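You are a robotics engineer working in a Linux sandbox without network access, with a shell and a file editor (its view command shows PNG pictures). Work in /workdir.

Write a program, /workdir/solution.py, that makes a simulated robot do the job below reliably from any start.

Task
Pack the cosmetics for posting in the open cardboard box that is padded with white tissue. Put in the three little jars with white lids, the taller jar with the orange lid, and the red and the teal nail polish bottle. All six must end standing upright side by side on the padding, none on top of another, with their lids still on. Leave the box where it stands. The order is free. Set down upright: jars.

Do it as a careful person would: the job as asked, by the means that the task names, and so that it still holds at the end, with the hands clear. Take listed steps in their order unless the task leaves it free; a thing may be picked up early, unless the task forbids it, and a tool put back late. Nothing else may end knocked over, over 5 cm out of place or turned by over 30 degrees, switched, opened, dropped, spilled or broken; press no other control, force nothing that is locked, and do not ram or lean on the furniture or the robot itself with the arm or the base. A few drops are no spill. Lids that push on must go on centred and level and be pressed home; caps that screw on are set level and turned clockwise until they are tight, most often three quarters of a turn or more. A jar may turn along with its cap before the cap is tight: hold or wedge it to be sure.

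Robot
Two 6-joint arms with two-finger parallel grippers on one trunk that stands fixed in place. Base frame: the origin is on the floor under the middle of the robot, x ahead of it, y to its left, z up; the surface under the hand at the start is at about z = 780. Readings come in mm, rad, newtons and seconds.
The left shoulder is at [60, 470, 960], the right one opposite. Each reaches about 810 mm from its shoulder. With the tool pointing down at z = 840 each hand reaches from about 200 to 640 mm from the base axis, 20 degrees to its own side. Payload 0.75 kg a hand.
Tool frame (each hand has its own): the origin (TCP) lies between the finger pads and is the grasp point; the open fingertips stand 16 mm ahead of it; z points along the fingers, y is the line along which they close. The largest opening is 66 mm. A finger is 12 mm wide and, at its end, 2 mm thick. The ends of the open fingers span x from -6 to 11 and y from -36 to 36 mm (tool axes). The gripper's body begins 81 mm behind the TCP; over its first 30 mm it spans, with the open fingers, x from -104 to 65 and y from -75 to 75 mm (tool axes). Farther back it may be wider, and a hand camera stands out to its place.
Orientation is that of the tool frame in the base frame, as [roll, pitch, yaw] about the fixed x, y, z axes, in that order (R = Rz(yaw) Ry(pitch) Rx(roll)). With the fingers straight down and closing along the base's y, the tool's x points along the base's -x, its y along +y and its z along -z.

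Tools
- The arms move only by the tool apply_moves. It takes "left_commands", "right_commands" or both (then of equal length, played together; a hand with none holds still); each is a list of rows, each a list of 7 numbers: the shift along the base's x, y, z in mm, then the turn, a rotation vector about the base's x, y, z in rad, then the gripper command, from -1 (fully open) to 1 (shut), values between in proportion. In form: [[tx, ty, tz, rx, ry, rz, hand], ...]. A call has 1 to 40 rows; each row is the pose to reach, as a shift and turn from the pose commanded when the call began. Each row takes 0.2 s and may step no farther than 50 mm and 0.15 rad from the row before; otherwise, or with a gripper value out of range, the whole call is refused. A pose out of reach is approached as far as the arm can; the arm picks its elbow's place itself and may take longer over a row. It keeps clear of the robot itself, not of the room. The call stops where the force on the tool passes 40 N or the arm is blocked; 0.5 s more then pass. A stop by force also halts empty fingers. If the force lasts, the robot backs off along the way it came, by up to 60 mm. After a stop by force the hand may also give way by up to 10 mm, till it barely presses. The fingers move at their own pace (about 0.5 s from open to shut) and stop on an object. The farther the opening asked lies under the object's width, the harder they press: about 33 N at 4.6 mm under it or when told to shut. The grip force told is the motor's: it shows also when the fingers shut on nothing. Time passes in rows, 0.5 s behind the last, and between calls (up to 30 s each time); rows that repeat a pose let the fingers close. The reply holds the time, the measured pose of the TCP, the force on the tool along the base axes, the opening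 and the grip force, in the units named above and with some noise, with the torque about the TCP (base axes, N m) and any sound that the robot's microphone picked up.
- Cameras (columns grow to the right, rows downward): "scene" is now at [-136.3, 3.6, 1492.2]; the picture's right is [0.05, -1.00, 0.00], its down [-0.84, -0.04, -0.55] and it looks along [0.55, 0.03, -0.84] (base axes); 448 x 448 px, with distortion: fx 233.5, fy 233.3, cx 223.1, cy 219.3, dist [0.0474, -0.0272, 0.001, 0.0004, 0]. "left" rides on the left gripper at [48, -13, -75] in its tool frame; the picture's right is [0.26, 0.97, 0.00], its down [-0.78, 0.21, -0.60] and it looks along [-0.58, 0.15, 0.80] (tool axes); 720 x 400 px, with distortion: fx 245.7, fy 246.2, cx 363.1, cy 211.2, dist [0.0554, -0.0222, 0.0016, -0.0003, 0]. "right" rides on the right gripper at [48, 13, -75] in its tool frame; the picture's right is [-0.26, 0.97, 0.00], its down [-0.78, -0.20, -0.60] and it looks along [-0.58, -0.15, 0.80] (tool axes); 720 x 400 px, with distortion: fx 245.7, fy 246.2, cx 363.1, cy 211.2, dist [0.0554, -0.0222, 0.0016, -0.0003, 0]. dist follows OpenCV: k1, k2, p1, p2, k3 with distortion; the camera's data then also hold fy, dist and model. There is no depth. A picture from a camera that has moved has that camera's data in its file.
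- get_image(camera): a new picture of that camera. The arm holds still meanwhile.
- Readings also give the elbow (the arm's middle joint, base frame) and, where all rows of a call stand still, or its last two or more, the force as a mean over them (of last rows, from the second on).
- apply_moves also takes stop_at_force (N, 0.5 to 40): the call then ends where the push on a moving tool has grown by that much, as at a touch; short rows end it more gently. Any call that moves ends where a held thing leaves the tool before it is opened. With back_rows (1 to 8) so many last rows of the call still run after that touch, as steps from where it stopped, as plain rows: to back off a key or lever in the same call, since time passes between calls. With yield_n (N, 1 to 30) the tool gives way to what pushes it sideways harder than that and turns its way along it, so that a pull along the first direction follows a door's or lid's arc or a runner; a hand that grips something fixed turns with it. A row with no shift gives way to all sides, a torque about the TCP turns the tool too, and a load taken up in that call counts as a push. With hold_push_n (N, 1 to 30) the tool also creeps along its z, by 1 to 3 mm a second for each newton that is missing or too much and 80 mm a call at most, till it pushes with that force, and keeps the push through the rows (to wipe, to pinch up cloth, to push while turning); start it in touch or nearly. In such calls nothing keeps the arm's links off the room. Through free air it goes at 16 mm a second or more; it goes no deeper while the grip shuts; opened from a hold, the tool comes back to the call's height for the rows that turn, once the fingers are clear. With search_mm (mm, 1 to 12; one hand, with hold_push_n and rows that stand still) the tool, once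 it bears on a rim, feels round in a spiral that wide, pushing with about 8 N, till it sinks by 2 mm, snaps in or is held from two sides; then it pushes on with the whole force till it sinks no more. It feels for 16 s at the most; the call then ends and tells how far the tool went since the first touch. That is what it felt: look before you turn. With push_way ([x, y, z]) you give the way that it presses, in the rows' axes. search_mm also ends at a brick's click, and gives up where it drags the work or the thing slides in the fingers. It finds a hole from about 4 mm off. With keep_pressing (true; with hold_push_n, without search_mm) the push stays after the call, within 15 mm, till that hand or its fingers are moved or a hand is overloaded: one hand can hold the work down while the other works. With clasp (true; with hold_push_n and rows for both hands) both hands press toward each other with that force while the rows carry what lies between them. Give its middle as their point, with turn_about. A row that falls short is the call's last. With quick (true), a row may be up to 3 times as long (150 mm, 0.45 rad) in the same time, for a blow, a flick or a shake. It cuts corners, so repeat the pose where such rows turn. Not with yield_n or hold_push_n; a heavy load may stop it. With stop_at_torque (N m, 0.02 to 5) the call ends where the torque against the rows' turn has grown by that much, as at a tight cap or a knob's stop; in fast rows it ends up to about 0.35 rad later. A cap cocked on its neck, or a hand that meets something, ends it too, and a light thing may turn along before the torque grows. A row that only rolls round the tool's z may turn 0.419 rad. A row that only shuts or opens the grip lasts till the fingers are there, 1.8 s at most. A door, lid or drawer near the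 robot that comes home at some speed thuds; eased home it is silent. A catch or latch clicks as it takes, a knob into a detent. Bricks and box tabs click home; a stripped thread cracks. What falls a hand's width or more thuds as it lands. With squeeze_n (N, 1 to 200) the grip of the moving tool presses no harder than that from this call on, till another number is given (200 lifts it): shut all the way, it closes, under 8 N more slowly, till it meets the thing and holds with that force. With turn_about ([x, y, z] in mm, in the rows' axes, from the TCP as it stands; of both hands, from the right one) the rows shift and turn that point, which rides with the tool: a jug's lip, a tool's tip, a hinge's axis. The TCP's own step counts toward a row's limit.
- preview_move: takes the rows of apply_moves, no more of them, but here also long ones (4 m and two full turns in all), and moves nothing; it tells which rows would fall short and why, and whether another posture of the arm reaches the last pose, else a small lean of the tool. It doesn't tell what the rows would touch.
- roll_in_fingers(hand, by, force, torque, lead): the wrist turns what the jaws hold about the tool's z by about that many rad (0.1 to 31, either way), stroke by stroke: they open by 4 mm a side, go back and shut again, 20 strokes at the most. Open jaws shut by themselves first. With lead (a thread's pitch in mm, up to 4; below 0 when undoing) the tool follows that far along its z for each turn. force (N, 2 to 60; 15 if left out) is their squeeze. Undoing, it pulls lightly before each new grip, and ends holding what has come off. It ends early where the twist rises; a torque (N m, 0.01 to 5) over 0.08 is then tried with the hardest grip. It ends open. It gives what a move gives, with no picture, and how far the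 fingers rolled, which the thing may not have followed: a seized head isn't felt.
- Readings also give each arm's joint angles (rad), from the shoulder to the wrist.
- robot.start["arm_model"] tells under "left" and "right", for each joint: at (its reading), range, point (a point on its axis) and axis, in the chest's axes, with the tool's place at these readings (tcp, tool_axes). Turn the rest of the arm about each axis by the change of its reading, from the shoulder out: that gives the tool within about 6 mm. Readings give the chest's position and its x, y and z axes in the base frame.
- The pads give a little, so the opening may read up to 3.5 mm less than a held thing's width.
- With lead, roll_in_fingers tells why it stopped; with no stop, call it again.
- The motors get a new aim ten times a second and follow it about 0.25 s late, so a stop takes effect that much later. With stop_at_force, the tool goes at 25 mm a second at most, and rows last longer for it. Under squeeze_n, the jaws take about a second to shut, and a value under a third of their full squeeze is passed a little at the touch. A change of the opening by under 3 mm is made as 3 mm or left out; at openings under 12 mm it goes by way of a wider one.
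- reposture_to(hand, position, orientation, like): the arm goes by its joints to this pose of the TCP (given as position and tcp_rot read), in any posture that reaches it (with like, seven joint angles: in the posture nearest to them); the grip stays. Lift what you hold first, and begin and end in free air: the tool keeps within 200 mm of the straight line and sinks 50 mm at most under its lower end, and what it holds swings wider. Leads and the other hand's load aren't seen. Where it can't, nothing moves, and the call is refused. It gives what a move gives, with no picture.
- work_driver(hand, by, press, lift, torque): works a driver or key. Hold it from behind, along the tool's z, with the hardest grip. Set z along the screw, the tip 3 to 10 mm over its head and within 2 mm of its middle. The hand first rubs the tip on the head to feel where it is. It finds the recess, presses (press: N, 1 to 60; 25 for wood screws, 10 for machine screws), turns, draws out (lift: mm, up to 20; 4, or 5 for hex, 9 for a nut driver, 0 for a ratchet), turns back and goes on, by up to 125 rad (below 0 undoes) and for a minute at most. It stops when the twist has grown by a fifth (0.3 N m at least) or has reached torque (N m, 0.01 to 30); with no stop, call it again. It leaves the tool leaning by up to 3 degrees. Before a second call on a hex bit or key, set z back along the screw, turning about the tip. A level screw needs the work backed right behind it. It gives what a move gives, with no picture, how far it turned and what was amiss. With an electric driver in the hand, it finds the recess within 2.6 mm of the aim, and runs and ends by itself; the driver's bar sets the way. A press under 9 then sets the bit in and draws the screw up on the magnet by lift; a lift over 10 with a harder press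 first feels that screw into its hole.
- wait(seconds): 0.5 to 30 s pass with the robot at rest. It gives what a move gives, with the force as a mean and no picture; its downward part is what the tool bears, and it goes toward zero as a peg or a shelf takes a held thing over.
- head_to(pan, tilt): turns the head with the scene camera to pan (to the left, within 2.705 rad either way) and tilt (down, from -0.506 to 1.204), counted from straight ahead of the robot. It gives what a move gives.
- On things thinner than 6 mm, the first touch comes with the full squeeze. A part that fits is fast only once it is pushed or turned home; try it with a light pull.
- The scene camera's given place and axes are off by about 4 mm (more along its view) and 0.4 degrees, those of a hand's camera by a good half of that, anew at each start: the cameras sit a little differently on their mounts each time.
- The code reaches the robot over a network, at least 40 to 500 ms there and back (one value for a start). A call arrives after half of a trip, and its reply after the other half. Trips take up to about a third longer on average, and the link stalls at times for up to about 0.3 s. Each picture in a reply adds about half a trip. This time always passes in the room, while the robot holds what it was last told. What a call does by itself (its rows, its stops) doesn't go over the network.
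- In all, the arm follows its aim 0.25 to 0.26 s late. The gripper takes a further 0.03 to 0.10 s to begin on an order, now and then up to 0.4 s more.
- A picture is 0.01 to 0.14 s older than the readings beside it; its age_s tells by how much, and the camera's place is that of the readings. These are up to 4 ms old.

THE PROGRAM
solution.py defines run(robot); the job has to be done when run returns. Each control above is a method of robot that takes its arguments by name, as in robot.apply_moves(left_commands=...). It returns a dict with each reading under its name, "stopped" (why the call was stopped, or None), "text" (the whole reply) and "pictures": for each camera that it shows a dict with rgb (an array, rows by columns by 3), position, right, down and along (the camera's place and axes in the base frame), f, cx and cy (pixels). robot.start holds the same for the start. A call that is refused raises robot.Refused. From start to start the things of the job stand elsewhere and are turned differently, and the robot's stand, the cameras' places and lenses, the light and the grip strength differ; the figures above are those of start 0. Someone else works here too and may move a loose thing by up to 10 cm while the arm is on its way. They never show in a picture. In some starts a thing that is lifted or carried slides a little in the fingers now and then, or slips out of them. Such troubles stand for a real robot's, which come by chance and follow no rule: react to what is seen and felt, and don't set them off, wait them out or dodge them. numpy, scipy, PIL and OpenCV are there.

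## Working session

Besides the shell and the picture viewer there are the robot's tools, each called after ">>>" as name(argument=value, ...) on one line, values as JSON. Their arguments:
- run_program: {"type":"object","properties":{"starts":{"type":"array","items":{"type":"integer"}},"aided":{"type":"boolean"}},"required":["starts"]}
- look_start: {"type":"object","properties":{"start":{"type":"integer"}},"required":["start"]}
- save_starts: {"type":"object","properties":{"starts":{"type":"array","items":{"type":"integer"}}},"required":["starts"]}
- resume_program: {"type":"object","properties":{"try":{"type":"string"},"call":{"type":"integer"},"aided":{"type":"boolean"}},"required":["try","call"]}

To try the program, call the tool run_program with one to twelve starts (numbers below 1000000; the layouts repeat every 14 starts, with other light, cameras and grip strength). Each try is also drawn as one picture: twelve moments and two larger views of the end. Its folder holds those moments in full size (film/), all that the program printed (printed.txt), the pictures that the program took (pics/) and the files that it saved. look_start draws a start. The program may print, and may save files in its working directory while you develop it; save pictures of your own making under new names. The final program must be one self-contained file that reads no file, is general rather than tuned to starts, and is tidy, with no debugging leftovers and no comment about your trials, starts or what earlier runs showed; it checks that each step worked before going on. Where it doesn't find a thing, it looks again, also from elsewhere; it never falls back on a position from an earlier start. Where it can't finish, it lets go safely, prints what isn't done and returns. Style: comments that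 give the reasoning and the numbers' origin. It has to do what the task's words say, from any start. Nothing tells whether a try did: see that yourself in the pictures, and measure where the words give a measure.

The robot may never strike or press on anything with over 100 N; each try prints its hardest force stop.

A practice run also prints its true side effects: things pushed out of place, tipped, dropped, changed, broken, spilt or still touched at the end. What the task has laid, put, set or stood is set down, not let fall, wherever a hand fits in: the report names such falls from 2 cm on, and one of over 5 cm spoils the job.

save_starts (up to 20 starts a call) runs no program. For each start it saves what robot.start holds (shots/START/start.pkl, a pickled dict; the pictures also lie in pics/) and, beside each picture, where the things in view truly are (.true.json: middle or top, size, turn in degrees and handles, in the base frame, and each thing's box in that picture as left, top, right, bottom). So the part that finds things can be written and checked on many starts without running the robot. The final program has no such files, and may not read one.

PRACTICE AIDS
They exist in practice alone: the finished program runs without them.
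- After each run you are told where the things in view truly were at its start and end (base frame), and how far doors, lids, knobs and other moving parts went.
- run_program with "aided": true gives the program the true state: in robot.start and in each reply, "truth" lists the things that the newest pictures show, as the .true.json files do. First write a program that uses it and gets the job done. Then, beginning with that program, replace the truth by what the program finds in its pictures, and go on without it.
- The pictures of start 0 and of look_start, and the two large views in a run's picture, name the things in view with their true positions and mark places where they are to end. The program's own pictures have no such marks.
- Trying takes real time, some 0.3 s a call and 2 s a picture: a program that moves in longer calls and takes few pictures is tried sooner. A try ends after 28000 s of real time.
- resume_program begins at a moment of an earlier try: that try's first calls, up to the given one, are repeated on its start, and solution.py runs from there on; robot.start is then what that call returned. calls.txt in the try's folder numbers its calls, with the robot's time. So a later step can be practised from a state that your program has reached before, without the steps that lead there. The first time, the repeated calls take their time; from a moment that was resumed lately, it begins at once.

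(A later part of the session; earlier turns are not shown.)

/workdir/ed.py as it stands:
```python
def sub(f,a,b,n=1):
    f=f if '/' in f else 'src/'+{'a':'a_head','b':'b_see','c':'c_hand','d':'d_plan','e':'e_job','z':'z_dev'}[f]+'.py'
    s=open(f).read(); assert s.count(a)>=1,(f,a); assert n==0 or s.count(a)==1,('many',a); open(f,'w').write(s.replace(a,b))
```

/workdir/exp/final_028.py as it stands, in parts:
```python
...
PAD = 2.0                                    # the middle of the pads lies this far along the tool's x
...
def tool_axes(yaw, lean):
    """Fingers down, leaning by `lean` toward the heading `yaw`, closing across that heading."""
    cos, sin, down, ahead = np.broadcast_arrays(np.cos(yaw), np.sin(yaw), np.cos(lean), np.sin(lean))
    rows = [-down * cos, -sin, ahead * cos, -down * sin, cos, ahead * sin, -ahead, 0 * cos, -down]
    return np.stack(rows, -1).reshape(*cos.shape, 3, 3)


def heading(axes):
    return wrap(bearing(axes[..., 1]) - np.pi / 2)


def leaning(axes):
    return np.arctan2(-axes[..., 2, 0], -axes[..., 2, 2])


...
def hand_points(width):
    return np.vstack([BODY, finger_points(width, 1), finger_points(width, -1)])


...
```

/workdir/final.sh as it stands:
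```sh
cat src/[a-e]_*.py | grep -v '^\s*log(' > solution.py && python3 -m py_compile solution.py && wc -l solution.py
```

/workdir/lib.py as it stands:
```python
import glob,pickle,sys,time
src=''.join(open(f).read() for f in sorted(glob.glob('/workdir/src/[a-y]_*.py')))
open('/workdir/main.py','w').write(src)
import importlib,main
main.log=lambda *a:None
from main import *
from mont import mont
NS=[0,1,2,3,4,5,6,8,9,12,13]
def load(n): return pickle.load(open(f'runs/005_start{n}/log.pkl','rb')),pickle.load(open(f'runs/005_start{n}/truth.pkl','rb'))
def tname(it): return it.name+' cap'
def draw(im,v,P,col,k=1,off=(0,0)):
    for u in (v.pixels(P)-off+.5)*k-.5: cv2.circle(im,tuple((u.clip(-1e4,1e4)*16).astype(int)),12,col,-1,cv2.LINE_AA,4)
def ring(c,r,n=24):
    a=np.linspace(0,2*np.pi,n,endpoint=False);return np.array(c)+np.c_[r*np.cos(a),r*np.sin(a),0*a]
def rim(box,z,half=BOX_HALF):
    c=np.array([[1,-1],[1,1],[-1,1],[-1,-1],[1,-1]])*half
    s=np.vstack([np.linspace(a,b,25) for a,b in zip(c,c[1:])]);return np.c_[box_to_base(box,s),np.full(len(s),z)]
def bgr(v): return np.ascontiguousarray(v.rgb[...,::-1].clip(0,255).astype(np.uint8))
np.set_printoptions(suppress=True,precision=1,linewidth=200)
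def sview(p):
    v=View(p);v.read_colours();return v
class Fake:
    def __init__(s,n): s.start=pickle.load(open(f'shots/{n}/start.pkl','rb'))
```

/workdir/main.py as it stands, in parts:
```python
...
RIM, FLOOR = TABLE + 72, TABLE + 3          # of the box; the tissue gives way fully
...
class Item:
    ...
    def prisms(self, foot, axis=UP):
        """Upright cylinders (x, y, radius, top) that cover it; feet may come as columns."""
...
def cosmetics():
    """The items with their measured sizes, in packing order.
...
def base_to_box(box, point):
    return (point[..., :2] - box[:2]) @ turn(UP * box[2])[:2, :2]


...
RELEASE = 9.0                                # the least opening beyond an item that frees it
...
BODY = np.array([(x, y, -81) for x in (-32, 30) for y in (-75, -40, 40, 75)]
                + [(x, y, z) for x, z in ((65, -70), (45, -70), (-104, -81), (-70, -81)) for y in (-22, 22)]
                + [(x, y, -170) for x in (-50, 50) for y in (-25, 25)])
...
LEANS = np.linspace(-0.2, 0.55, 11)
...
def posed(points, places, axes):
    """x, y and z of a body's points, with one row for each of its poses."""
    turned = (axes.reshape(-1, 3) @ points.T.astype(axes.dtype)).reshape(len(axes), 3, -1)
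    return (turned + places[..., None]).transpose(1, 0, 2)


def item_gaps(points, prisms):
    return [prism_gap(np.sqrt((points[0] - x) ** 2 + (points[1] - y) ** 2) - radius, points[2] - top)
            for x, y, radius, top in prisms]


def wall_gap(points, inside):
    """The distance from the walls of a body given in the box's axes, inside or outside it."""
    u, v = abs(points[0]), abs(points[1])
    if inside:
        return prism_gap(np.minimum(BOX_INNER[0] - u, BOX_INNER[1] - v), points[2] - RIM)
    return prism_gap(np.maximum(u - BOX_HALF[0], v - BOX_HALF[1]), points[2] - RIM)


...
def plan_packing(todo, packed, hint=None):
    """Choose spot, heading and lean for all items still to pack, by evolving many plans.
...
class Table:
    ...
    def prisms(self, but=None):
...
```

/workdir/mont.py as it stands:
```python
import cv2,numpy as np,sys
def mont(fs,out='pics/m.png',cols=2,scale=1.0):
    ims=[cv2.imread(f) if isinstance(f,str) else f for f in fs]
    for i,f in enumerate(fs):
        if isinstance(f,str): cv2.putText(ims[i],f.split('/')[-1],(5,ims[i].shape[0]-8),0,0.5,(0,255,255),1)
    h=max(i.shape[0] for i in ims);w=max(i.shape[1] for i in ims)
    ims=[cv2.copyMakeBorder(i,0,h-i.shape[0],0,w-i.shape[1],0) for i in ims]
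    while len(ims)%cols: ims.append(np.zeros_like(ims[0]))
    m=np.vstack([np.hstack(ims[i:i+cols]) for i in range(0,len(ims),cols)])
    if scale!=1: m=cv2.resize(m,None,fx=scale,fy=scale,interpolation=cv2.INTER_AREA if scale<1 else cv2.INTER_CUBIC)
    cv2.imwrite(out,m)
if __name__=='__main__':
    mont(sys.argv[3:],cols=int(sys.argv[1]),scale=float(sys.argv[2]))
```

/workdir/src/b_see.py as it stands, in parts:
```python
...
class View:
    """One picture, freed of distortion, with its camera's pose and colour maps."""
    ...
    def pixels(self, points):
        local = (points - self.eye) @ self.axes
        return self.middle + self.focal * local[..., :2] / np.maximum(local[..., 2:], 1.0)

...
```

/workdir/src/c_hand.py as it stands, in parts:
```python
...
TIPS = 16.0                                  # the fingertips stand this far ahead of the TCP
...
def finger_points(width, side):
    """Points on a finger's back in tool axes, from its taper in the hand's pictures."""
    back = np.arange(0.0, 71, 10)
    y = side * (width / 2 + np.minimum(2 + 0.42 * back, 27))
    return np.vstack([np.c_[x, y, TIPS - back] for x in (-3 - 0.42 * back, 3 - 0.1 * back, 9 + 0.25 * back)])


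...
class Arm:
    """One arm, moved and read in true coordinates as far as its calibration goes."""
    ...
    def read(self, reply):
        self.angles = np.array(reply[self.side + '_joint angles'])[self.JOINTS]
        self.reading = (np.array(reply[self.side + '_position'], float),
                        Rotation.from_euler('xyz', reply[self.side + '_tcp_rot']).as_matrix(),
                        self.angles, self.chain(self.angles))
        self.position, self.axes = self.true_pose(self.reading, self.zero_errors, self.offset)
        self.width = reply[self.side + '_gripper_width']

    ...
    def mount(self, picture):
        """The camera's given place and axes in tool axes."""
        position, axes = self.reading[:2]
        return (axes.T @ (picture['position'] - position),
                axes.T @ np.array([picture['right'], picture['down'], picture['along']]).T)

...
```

View /workdir/pics/m.png

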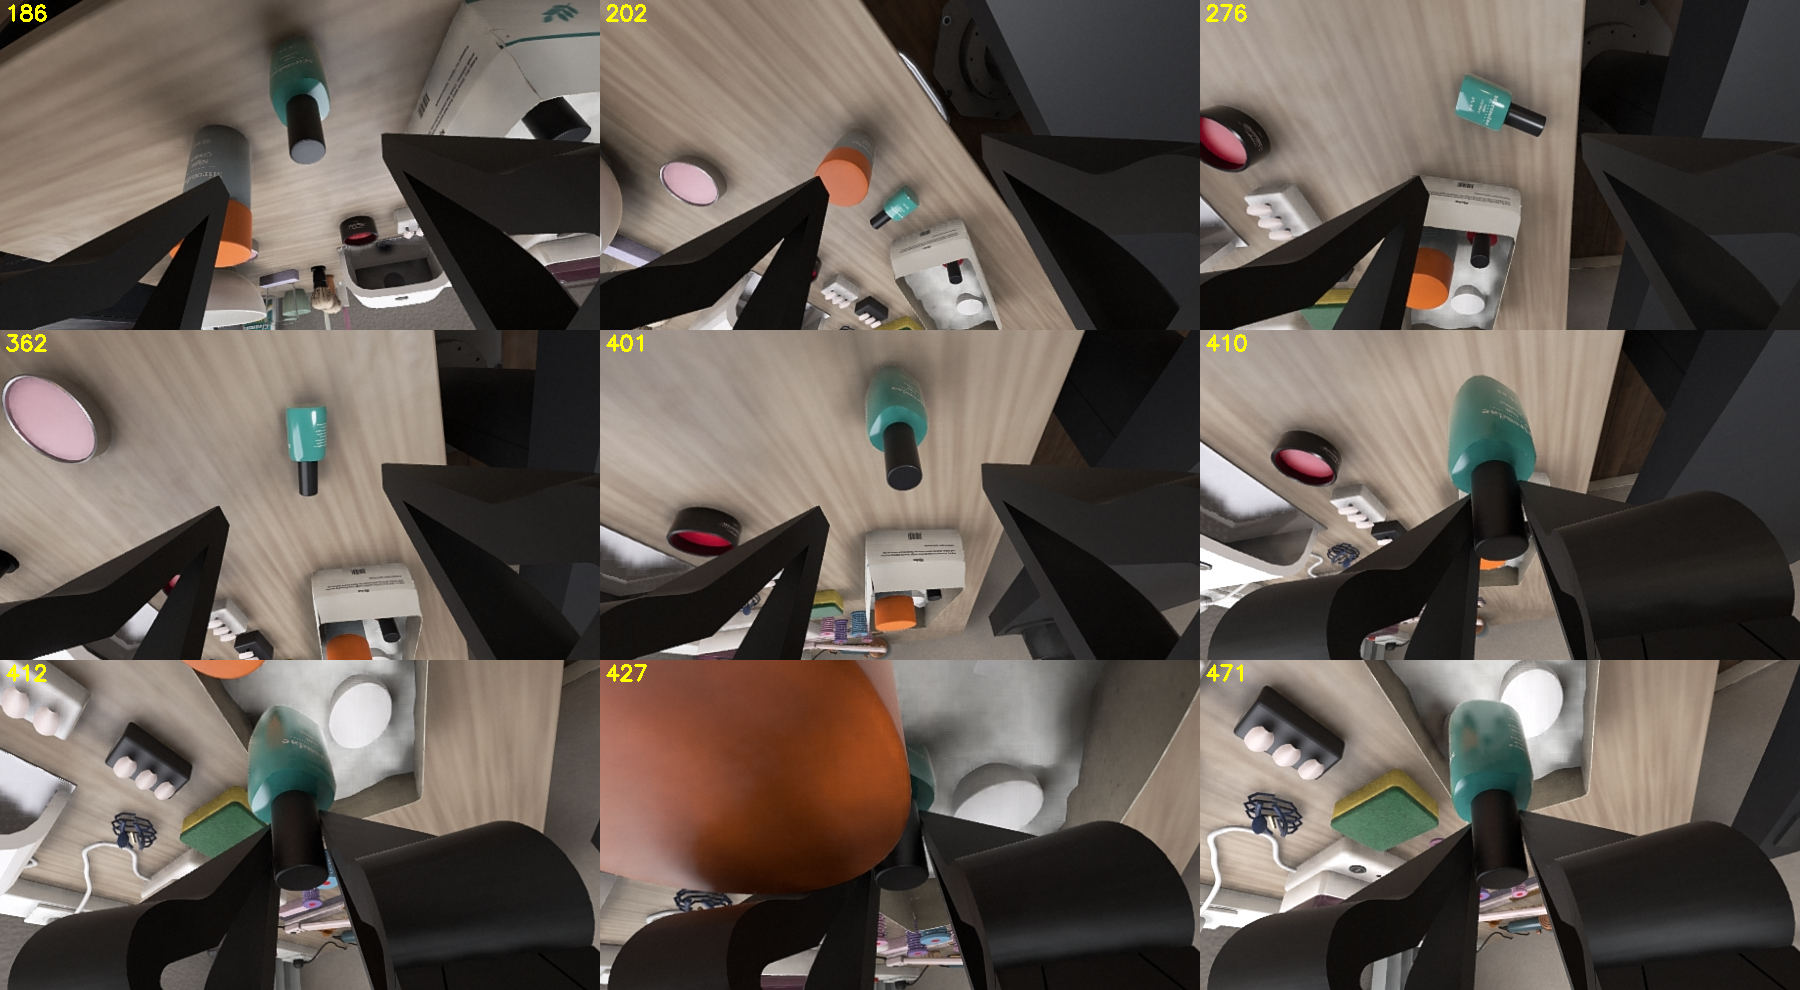

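```bash
cd /workdir && python3 - <<'E'
import glob
d='runs/028_start210'
calls=[l.split() for l in open(d+'/calls.txt')]
g=[c[0] for c in calls if c[-1]=='get_image']
fs=sorted(f.split('/')[-1] for f in glob.glob(d+'/pics/*.png'))[3:]
print(list(zip(g,fs))[-14:])
E
cat > solution.py <<'E'
import pickle
def run(robot):
    out=[]
    for cam in ('right','scene','left'):
        r=robot.get_image(camera=cam); out.append(r)
        for t in r.get('truth',[]):
            if any(k in t['name'] for k in ('cream','polish','balm','wax','tissue')) and 'centre' in t:
                print(cam,t['name'],t['centre'],'tilt',t.get('tilt'))
    r=robot.wait(seconds=0.5); out.append(r)
    print(r['right_position'],r['right_tcp_rot'],r['right_contact_force'],r['right_gripper_width'])
    pickle.dump(out,open('probe.pkl','wb'))
E
```

```text
[('354', '398_right.png'), ('357', '401_right.png'), ('366', '410_right.png'), ('368', '412_right.png'), ('382', '427_right.png'), ('402', '448_scene.png'), ('404', '450_right.png'), ('406', '452_right.png'), ('408', '454_right.png'), ('410', '456_right.png'), ('413', '459_right.png'), ('422', '469_right.png'), ('424', '471_right.png'), ('445', '492_right.png')]
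```

>>> resume_program(try="028_start210", call=381, aided=true)

```text
start 210: the program ran to its end; ended at 623 s after 4 calls; force stops 0; side effects: teal polish/cap is still touched; cream jar/cap is still touched; picture: runs/029_start210/film.png
truly, at the start (base frame, mm): eye cream jar middle [400.0, 240.0, 798.0], turned -90.0 degrees; tissue box top [396.0, 67.0, 783.0], turned -106.0 degrees; lip balm jar middle [350.0, 310.0, 791.0], turned -90.0 degrees; red nail polish bottle middle [400.0, -120.0, 809.0], turned -90.0 degrees; teal nail polish bottle middle [310.0, -120.0, 809.0], turned -90.0 degrees; night cream jar middle [350.0, -200.0, 822.0], turned -90.0 degrees; teal nail polish cap middle [310.0, -120.0, 836.0], turned -90.0 degrees; red nail polish cap middle [400.0, -120.0, 836.0], turned -90.0 degrees; night cream cap middle [350.0, -200.0, 862.0], turned -90.0 degrees; tissue box middle [396.0, 67.0, 816.0], turned -106.0 degrees; eye cream cap middle [400.0, 240.0, 813.0], turned -90.0 degrees; brow wax cap middle [310.0, 240.0, 803.0], turned -90.0 degrees; lip balm cap middle [350.0, 310.0, 799.0], turned -90.0 degrees; gel pot middle [560.0, -115.0, 793.0], turned -90.0 degrees; nail tip stand middle [560.0, -35.0, 797.0], turned -90.0 degrees; nail tip stand middle [560.0, 45.0, 797.0], turned -90.0 degrees
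truly, at the end (base frame, mm): tissue box top [397.0, 69.0, 783.0], turned -106.0 degrees; red nail polish bottle middle [354.0, 5.0, 812.0], turned 13.0 degrees; teal nail polish bottle middle [417.0, 63.0, 823.0], turned -71.0 degrees; night cream jar middle [405.0, 8.0, 826.0], turned -133.0 degrees; teal nail polish cap middle [416.0, 62.0, 850.0], turned -71.0 degrees; tissue box middle [397.0, 69.0, 816.0], turned -106.0 degrees; night cream cap middle [405.0, 9.0, 865.0], turned -133.0 degrees; eye cream cap middle [390.0, 114.0, 816.0], turned -15.0 degrees; brow wax cap middle [440.0, 109.0, 806.0], turned -106.0 degrees; lip balm cap middle [371.0, 52.0, 802.0], turned -82.0 degrees; red nail polish cap middle [354.0, 5.0, 839.0], turned 13.0 degrees; sponge middle [575.0, 140.0, 796.0]; nail tip stand middle [560.0, -35.0, 797.0], turned -90.0 degrees; hair roller middle [588.0, 235.0, 805.0], turned -90.0 degrees; claw clip middle [660.0, 84.0, 797.0], turned -150.0 degrees; claw clip jaw middle [670.0, 66.0, 792.0], turned to -0.0 degrees (shut 0.0, open 38.0)
truly, parts that move: towel drawer slides from 0 (shut) to 328 (open) mm: 0 at the start, 0 to 0 on the way, 0 at the end; straightener jaw turns from 10 (shut) to 0 (open) degrees: 10 at the start, 10 to 10 on the way, 10 at the end; nail kit drawer slides from 0 (shut) to 328 (open) mm: 0 at the start, 0 to 0 on the way, 0 at the end; claw clip jaw turns from 0 (shut) to 38 (open) degrees: -0 at the start, -0 to -0 on the way, -0 at the end
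right eye cream jar [390.0, 114.0, 801.0] tilt 0
right lip balm jar [371.0, 52.0, 794.0] tilt 0
right red nail polish bottle [354.0, 5.0, 812.0] tilt 0
right teal nail polish bottle [417.0, 63.0, 823.0] tilt 1
right night cream jar [405.0, 8.0, 826.0] tilt 1
right teal nail polish cap [416.0, 62.0, 850.0] tilt 1
right tissue box [397.0, 69.0, 816.0] tilt 0
right night cream cap [405.0, 9.0, 865.0] tilt 1
right eye cream cap [390.0, 114.0, 816.0] tilt 0
right brow wax cap [440.0, 109.0, 806.0] tilt 0
right lip balm cap [371.0, 52.0, 802.0] tilt 0
right red nail polish cap [354.0, 5.0, 839.0] tilt 0
scene eye cream jar [390.0, 114.0, 801.0] tilt 0
scene lip balm jar [371.0, 52.0, 794.0] tilt 0
scene red nail polish bottle [354.0, 5.0, 812.0] tilt 0
scene teal nail polish bottle [417.0, 63.0, 823.0] tilt 1
scene night cream jar [405.0, 8.0, 826.0] tilt 1
scene teal nail polish cap [416.0, 62.0, 850.0] tilt 1
scene tissue box [397.0, 69.0, 816.0] tilt 0
scene night cream cap [405.0, 9.0, 865.0] tilt 1
scene eye cream cap [390.0, 114.0, 816.0] tilt 0
scene brow wax cap [440.0, 109.0, 806.0] tilt 0
scene lip balm cap [371.0, 52.0, 802.0] tilt 0
scene red nail polish cap [354.0, 5.0, 839.0] tilt 0
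left red nail polish bottle [354.0, 5.0, 812.0] tilt 0
left teal nail polish bottle [417.0, 63.0, 823.0] tilt 1
left night cream jar [405.0, 8.0, 826.0] tilt 1
left teal nail polish cap [416.0, 62.0, 850.0] tilt 1
left tissue box [397.0, 69.0, 816.0] tilt 0
left night cream cap [405.0, 9.0, 865.0] tilt 1
left eye cream cap [390.0, 114.0, 816.0] tilt 0
left brow wax cap [440.0, 109.0, 806.0] tilt 0
left lip balm cap [371.0, 52.0, 802.0] tilt 0
left red nail polish cap [354.0, 5.0, 839.0] tilt 0
[419.1, 63.8, 859.7] [3.095, 0.459, -2.047] [5.4, 8.4, 10.5] 16.8
```

```bash
cd /workdir && cp exp/final_028.py solution.py && python3 - <<'E'
from lib import *
out=pickle.load(open('runs/029_start210/probe.pkl','rb'))
r=out[-1]
R=Rotation.from_euler('xyz',r['right_tcp_rot']).as_matrix()
print('heading',np.degrees(heading(R)),'lean',np.degrees(leaning(R)))
p=out[0]['pictures']['right']
# true camera pose from the truth boxes is coarse; use the held bottle as the anchor
tcp=np.array([416,62,850.])+[0,0,4]-PAD*R[:,0]
for lean in (0.40,0.459,0.5,0.55):
    A=tool_axes(heading(R),lean)
    P=tcp+hand_points(17)@A.T
    beside=np.hypot(P[:,0]-405,P[:,1]-9)-24.5; above=P[:,2]-880
    g=np.where((beside>0)&(above>0),np.hypot(beside,above),np.maximum(beside,above))
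    i=g.argsort()[:3]
    print(lean,[(hand_points(17)[k].round().tolist(),round(beside[k],1),round(above[k],1)) for k in i])
    a=np.linspace(0,2*np.pi,16,endpoint=False)
    ring_=np.c_[405+24.5*np.cos(a),9+24.5*np.sin(a),880+0*a]
    if lean==0.459: print(((ring_-tcp)@A).round())
E
```

```text
heading 63.89898214292414 lean 26.32348179027653
0.4 [([22.0, -32.0, -34.0], np.float64(3.4), np.float64(-2.2)), ([19.0, -27.0, -24.0], np.float64(6.2), np.float64(-10.4)), ([24.0, -36.0, -44.0], np.float64(2.2), np.float64(6.1))]
0.459 [([22.0, -32.0, -34.0], np.float64(2.4), np.float64(-4.2)), ([24.0, -36.0, -44.0], np.float64(1.2), np.float64(3.7)), ([19.0, -27.0, -24.0], np.float64(5.5), np.float64(-12.0))]
[[ 28. -35. -42.]
 [ 21. -30. -38.]
 [ 17. -21. -36.]
 [ 16. -12. -36.]
 [ 18.  -3. -37.]
 [ 23.   5. -39.]
 [ 30.  10. -43.]
 [ 39.  11. -47.]
 [ 47.   9. -51.]
 [ 54.   3. -55.]
 [ 58.  -5. -57.]
 [ 59. -15. -57.]
 [ 57. -24. -56.]
 [ 52. -32. -54.]
 [ 45. -37. -50.]
 [ 36. -38. -46.]]
0.5 [([22.0, -32.0, -34.0], np.float64(1.8), np.float64(-5.6)), ([24.0, -36.0, -44.0], np.float64(0.7), np.float64(2.0)), ([19.0, -27.0, -24.0], np.float64(5.0), np.float64(-13.2))]
0.55 [([24.0, -36.0, -44.0], np.float64(0.1), np.float64(-0.1)), ([22.0, -32.0, -34.0], np.float64(1.1), np.float64(-7.4)), ([19.0, -27.0, -24.0], np.float64(4.5), np.float64(-14.6))]
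```

```bash
cd /workdir && python3 - <<'E'
from lib import *
st,C=pickle.load(open('runs/027_start16/calls.pkl','rb'))
class R_: start=st
ims=[]
arm=Arm(R_,'right')
for idx in (239,241,265,274):
    for i in range(idx,0,-1):
        if C[i-1][0]=='get_image' and C[i-1][1]['camera']=='right': break
    j=i-1
    while C[j][0]!='apply_moves': j-=1
    arm.read(C[j][2])
    pic=C[i-1][2]['pictures']['right']
    v=View(pic); v.eye,v.axes=arm.mount(pic)
    im=(255*(v.rgb[...,::-1]/255)**0.45).astype(np.uint8).copy()
    back=np.arange(0,71,10.)
    for s in (1,-1):
        draw(im,v,np.c_[9+0.25*back,0*back+s*arm.width/2,TIPS-back],(0,0,255))
        for q in v.pixels(np.c_[9+0.25*back,0*back+s*arm.width/2,TIPS-back]): cv2.circle(im,tuple(q.astype(int)),3,(0,0,255),-1)
        for q in v.pixels(finger_points(arm.width,s)[16:]): cv2.circle(im,tuple(q.astype(int)),3,(0,255,0),-1)
    ims.append(im)
mont(ims,cols=2)
E
```

```text
(no output)
```

View /workdir/pics/m.png

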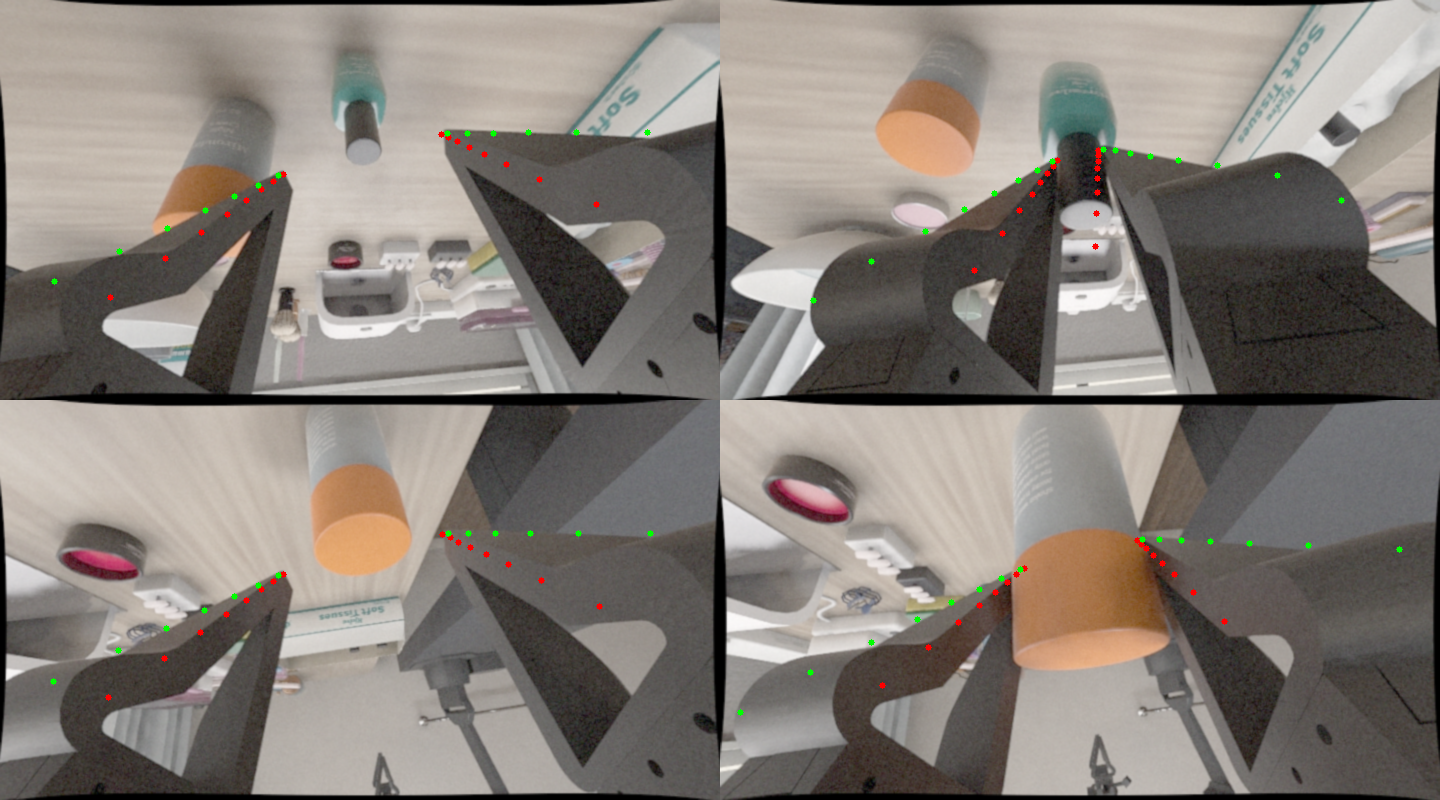

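```bash
cd /workdir && python3 - <<'E'
from lib import *
st,C=pickle.load(open('runs/027_start16/calls.pkl','rb'))
class R_: start=st
arm=Arm(R_,'right')
V=[]
for idx in (239,241):
    for i in range(idx,0,-1):
        if C[i-1][0]=='get_image' and C[i-1][1]['camera']=='right': break
    j=i-1
    while C[j][0]!='apply_moves': j-=1
    arm.read(C[j][2])
    pic=C[i-1][2]['pictures']['right']
    v=View(pic); v.eye,v.axes=arm.mount(pic); V.append((v,arm.width))
def ray(v,p): d=v.axes@np.r_[(np.array(p)-v.middle)/v.focal,1]; return d/np.linalg.norm(d)
def tri(po,pc,s):
    A=np.zeros((3,3));b=np.zeros(3)
    for (v,w),p in zip(V,(po,pc)):
        d=ray(v,p);M=np.eye(3)-np.outer(d,d);A+=M;b+=M@(v.eye-[0,s*w/2,0])
    return np.linalg.solve(A,b)
print(V[0][0].eye,[w for _,w in V])
print('left kink',tri((152,257),(265,235),-1))
print('left boss inner apex',tri((62,305),(203,300),-1))
print('left hole corner',tri((103,325),(232,303),-1))
print('left inner shoulder',tri((95,272),(228,250),-1))
# silhouette of the boss in the closed picture, as a line in the x-z plane (the boss is a prism along y)
v=V[1][0]
for p in ((500,168),(540,158),(580,153),(440,195),(470,182),(100,257),(150,243),(200,233),(60,270)):
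    d=ray(v,p); print(p,'x at z=-35,-45,-55:',[round(v.eye[0]+d[0]/d[2]*(z-v.eye[2]),1) for z in (-35,-45,-55)],'y',[round(v.eye[1]+d[1]/d[2]*(z-v.eye[2]),1) for z in (-35,-45,-55)])
E
```

```text
[ 48.   12.2 -75.9] [65.5, 16.8]
left kink [ 24.1  -3.5 -43.2]
left boss inner apex [ 27.5  -5.3 -56.6]
left hole corner [ 21.2  -6.5 -54.5]
left inner shoulder [ 28.5  -4.6 -50.4]
(500, 168) x at z=-35,-45,-55: [np.float64(21.6), np.float64(28.0), np.float64(34.5)] y [np.float64(31.4), np.float64(26.8), np.float64(22.1)]
(540, 158) x at z=-35,-45,-55: [np.float64(21.8), np.float64(28.2), np.float64(34.6)] y [np.float64(38.2), np.float64(31.9), np.float64(25.6)]
(580, 153) x at z=-35,-45,-55: [np.float64(21.0), np.float64(27.6), np.float64(34.2)] y [np.float64(44.9), np.float64(36.9), np.float64(29.0)]
(440, 195) x at z=-35,-45,-55: [np.float64(18.4), np.float64(25.7), np.float64(32.9)] y [np.float64(20.4), np.float64(18.4), np.float64(16.5)]
(470, 182) x at z=-35,-45,-55: [np.float64(19.9), np.float64(26.8), np.float64(33.7)] y [np.float64(26.1), np.float64(22.7), np.float64(19.4)]
(100, 257) x at z=-35,-45,-55: [np.float64(21.6), np.float64(28.1), np.float64(34.5)] y [np.float64(-59.8), np.float64(-42.1), np.float64(-24.4)]
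(150, 243) x at z=-35,-45,-55: [np.float64(22.4), np.float64(28.6), np.float64(34.9)] y [np.float64(-44.7), np.float64(-30.7), np.float64(-16.7)]
(200, 233) x at z=-35,-45,-55: [np.float64(22.0), np.float64(28.4), np.float64(34.8)] y [np.float64(-31.8), np.float64(-20.9), np.float64(-10.1)]
(60, 270) x at z=-35,-45,-55: [np.float64(20.4), np.float64(27.2), np.float64(33.9)] y [np.float64(-73.6), np.float64(-52.5), np.float64(-31.4)]
```

```bash
cd /workdir && cat plan0.py; ls shots | tr '\n' ' '; grep -h "plan risk" runs/019_start*/log.txt | awk '{print $NF}' | sort -n | awk '{a[NR]=$1} END{print NR,a[int(NR/2)],a[int(NR*.9)],a[NR]}'; ls exp
```

```text
import numpy as np,time,sys
def hand_points(w):
    P=[]
    for h in (0,12,24,36,48,58,70):
        out=w/2+min(2+.43*h,27); inn=w/2
        x0,x1=-2-.47*h,9+.3*h
        for s in(-1,1):
            P+=[(x0,s*out,16-h),(x1,s*out,16-h),((x0+x1)/2,s*out,16-h),(x0,s*inn,16-h),(x1,s*inn,16-h)]
    P+=[(x,y,-81) for x in(-32,0,30) for y in (-75,-55,55,75)]
    P+=[(x,y,-70) for x in(45,65) for y in(-20,0,20)]
    P+=[(x,y,-81) for x in(-104,-80,-55) for y in(-22,22)]
    return np.array(P)
# r, height, grip dia, tcp height above foot, side
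IT=[(19,26,38,22,1),(20,30,40,24,1),(22,40,44,33,1),(17,72,18,60,-1),(17,72,18,60,-1),(24.5,97,49,82,-1)]
def prism(d,dz): return np.where((d>0)&(dz>0),np.hypot(d,dz),np.maximum(d,dz))
def evalu(X,box,detail=False):
    c,s=np.cos(box[2]),np.sin(box[2]);T=[];pen=0
    for i,(r,H,gd,tz,sd) in enumerate(IT):
        u,v,ph,ta=X[:,i].T;P=HP[i]
        f=-P[:,0]*np.cos(ta)[:,None]+P[:,2]*np.sin(ta)[:,None]; z=tz+3-P[:,0]*np.sin(ta)[:,None]-P[:,2]*np.cos(ta)[:,None]
        a=(ph-box[2])[:,None]
        U=u[:,None]+f*np.cos(a)-P[:,1]*np.sin(a);V=v[:,None]+f*np.sin(a)+P[:,1]*np.cos(a)
        T.append(prism(np.minimum(111-abs(U),54-abs(V)),z-72).min(1))
        T.append(np.minimum(111-abs(u),54-abs(v))-r-2)
        for j in range(i):
            T.append(np.hypot(u-X[:,j,0],v-X[:,j,1])-r-IT[j][0]-2)
            T.append(prism(np.hypot(U-X[:,j,0,None],V-X[:,j,1,None])-IT[j][0],z-3-IT[j][1]).min(1)-1)
        x=box[0]+c*u-s*v-60;y=box[1]+s*u+c*v-470*sd
        zt=(852 if i<5 else 855)+18+tz-960+200*np.cos(ta)
        D=np.sqrt((x-200*np.sin(ta)*np.cos(ph))**2+(y-200*np.sin(ta)*np.sin(ph))**2+zt**2)
        T.append((592-D)/1+8)
        dy=abs((ph-np.arctan2(y,x)+np.pi)%(2*np.pi)-np.pi)
        pen=pen+.02*(ta/.3)**2+.01*dy**2+np.maximum(dy-2,0)
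    T=np.array(T)
    if detail: return T.min(0)
    return np.log(np.exp(-np.clip(T,-60,60)/3).sum(0)+pen*.3)
HP=[hand_points(it[2]+8) for it in IT]
def plan(box,seed=0,N=150,G=700):
    rng=np.random.default_rng(seed)
    def rnd(n): return np.c_[rng.uniform(-90,90,n),rng.uniform(-35,35,n),rng.uniform(-np.pi,np.pi,n),abs(rng.normal(0,.15,n))]
    X=rnd(N*6).reshape(N,6,4);F=evalu(X,box);k=np.arange(N)
    for g in range(G):
        Y=X.copy();i=rng.integers(0,6,N);sc=np.exp(rng.uniform(-3,0,N))[:,None]
        Y[k,i]+=rng.normal(size=(N,4))*[30,20,1,.15]*sc*(rng.random((N,4))<.6)
        j=rng.random(N)<.1; Y[k[j],i[j]]=rnd(j.sum())
        Y[...,3]=Y[...,3].clip(0,.6)
        E=evalu(Y,box);b=E<F;X[b]=Y[b];F[b]=E[b]
        if g>G*.4 and g%40==0:
            o=np.argsort(F);X[o[N//2:]]=X[o[:N-N//2]];F[o[N//2:]]=F[o[:N-N//2]]
    b=F.argmin();return X[b],F[b],evalu(X[b:b+1],box,True)[0]
LAY=[(396,67,-106),(315,-2,-169),(372,128,-175),(307,22,80),(275,82,-91),(298,19,-117),(371,-83,-19),(367,30,-86),(338,-26,95),(348,-31,106),(380,15,-96),(301,-5,-113),(308,10,89),(346,48,-125)]
if __name__=='__main__':
  for n,(x,y,a) in enumerate(LAY):
    t=time.time();X,F,c=plan((x,y,np.radians(a)))
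    print(n,f'{time.time()-t:.1f}s F {F:.2f} clear {c:.1f}',' '.join(f'({u:.0f},{v:.0f},{(np.degrees(p)-a+180)%360-180:.0f},{np.degrees(t):.0f})' for u,v,p,t in X))
0 1 10 11 12 13 14 15 16 17 18 19 2 20 21 22 23 24 25 26 27 28 29 3 30 31 32 33 34 35 36 37 38 39 4 40 41 42 43 44 45 46 47 48 49 5 50 51 52 53 54 55 56 57 58 59 6 7 8 9 74 0.50 1.01 2.38
common.py
e1.py
e2.py
e3.py
e_job_v1.py
final_028.py
v2
v3
v4_src
v5_src
v6_src
v7_src
zz_lay.py
zz_resume.py
zz_scen.py
```

```bash
cd /workdir && python3 - <<'E'
from ed import sub
sub('c', """SHOULDER = {""", """# Points on a finger's side toward the camera, from its pad outward: the inner edge and the boss at its root.
FINGER_SIDE = np.array([(15, 3, -10), (18, 4, -22), (21, 4, -34), (28, 4, -46), (28, 16, -46), (28, 27, -46)])
SHOULDER = {""")
sub('c', """    return np.vstack([BODY, finger_points(width, 1), finger_points(width, -1)])
""", """    finger = np.vstack([finger_points(width, 1), FINGER_SIDE + [0, width / 2, 0]])
    return np.vstack([BODY, finger, finger * [1, -1, 1]])
""")
E
cat > t26.py <<'E'
from lib import *
import main,sys
LAY=[(396,67,-106),(315,-2,-169),(372,128,-175),(307,22,80),(275,82,-91),(298,19,-117),(371,-83,-19),(367,30,-86),(338,-26,95),(348,-31,106),(380,15,-96),(301,-5,-113),(308,10,89),(346,48,-125)]
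new=main.hand_points
old=lambda w:np.vstack([BODY,finger_points(w,1),finger_points(w,-1)])
def gaps(plan,todo,packed):
    st=[(i,*i.spot) for i in packed];out=[]
    for (it,_,_),(u,v,yaw,lean) in zip(todo,plan):
        ax=tool_axes(np.array([yaw]),np.array([lean]));tcp=np.c_[u,v,FLOOR+it.grip]-PAD*ax[...,0]
        h=posed(new(2*it.cap+RELEASE),tcp,ax);g=[wall_gap(h,True)]
        for o,x,y in st: g+=item_gaps(h,o.prisms((x,y,FLOOR)))
        out.append(min(float(a[0]) for a in g));st.append((it,u,v))
    return np.array(out)
which=sys.argv[1];main.hand_points=dict(new=new,old=old)[which]
for n,(x,y,a) in enumerate(LAY):
    box=np.array([x,y,np.radians(a)]);its=cosmetics()
    ent=lambda i,k:(i,np.r_[base_to_box(box,SHOULDER['left' if k<3 else 'right']),960],0*LEANS)
    E=[ent(i,k) for k,i in enumerate(its)]
    p=plan_packing(E,[]);g=gaps(p,E,[]);res=[]
    for k,order in ((4,(5,4)),(3,(4,5,3))):
        for i,s in zip(its,p): i.spot=s[:2]
        T=[E[j] for j in order];q=plan_packing(T,its[:k],p[list(order)]);res.append(gaps(q,T,its[:k]))
    print(which,n,g.round(1),*[r.round(1) for r in res],flush=True)
E
(python3 t26.py old > /tmp/old.txt & sleep 3; python3 t26.py new > /tmp/new.txt; wait); cat /tmp/old.txt /tmp/new.txt
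```

```text
old 0 [11.4  9.5  4.4 12.5  7.5 11.6] [11.6  4.6] [ 8.9 15.6 -3.5]
old 1 [ 7.4  9.2 10.9 11.8  9.3 13.8] [14.3  9.7] [15.4 15.4  8.3]
old 2 [ 9.5 10.9  7.4  6.7 11.  10. ] [7.4 7.2] [10.8 10.4  3.9]
old 3 [ 7.2 11.5 10.7 10.  11.6 14.4] [14.5  6.8] [11.9 22.4  6.7]
old 4 [ 8.9 12.4  4.2 11.6 11.9 14.8] [14.8  6.7] [15.3 14.6  8. ]
old 5 [11.3 11.2 10.7 10.5 10.1 15.5] [15.6  6.7] [11.1 16.8 12.3]
old 6 [ 2.  -0.9  3.4  8.8 16.1 14. ] [12.8  9.5] [12.5 14.8  5.9]
old 7 [10.7 10.7 12.4  9.6 15.   7.5] [ 8.3 15.7] [15.9  8.4 10.6]
old 8 [11.  10.8  4.4  8.3 14.8 10. ] [18.8 10.1] [13.2 23.1  9.6]
old 9 [ 9.6  8.9 10.  11.4 10.5 13.7] [12.5  4.3] [10.6 13.4 12.2]
old 10 [ 9.2 11.5  4.4 10.4 15.  11.5] [11.5  8.5] [15.2 19.7  8.5]
old 11 [11.8 10.4 10.2 10.1 16.4 15.4] [15.4 14.5] [16.6 15.9 10.2]
old 12 [11.  10.6 10.2 13.1 16.7 11.1] [11. 13.] [16.9 10.1 12.8]
old 13 [10.8  7.7 10.3  6.4 10.3 17.8] [16.2  7.7] [11.1 16.2  9.3]
new 0 [11.9 12.9  7.3  8.5 10.3  7.9] [9.2 8.1] [10.1 10.2  7.9]
new 1 [12.2 11.8 13.  11.2 15.1 15.1] [20.3  8.1] [15.4 15.5 12.7]
new 2 [ 9.8  8.2  8.5 10.8  7.5 11.8] [9.8 6.9] [7.5 7.  6.3]
new 3 [10.   9.2 11.1 19.2 10.9  7.8] [ 8.  11.7] [11.1  8.5 10.8]
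new 4 [11.7 10.1  4.3 13.9 11.4  7.1] [17.7 15. ] [11.6  6.9  6.3]
new 5 [ 8.2 13.3 10.9  9.9 12.3 19.6] [20.3 12.5] [12.7 20.4  9.1]
new 6 [ 2.3  2.2  3.5  9.2 13.6 13.9] [14.   7.1] [13.5 14.8  7.6]
new 7 [ 8.8 12.7  4.5 14.6 19.7 15.2] [14.   5.7] [15.  14.9  6.7]
new 8 [ 8.4  9.3  9.6 10.6  9.2 17.4] [22.6  8.5] [ 9.1 19.5 10.3]
new 9 [11.7 11.1  4.4 16.6 13.9 11.2] [8.7 7.7] [14.5 13.7  8. ]
new 10 [ 9.7 13.9  4.4  9.3 14.7 12.2] [12.5  8.2] [15.2 20.   8.1]
new 11 [ 9.3  9.9 10.9 11.2 15.  14.6] [10.9  7.4] [16.1 15.1 10.9]
new 12 [11.8  9.6 10.1 13.  16.8 12. ] [12.9 12.8] [16.7 11.6 13.6]
new 13 [10.5 11.7 10.7  6.6 11.4 17.1] [16.6  7.9] [ 9.5 17.3  8.9]
```

```bash
cd /workdir && sh final.sh && awk 'length>120' solution.py; cp solution.py exp/final_030.py; grep -n "FINGER_SIDE" -B1 solution.py
```

```text
1368 solution.py
474-# Points on a finger's side toward the camera, from its pad outward: the inner edge and the boss at its root.
475:FINGER_SIDE = np.array([(15, 3, -10), (18, 4, -22), (21, 4, -34), (28, 4, -46), (28, 16, -46), (28, 27, -46)])
--
504-def hand_points(width):
505:    finger = np.vstack([finger_points(width, 1), FINGER_SIDE + [0, width / 2, 0]])
```

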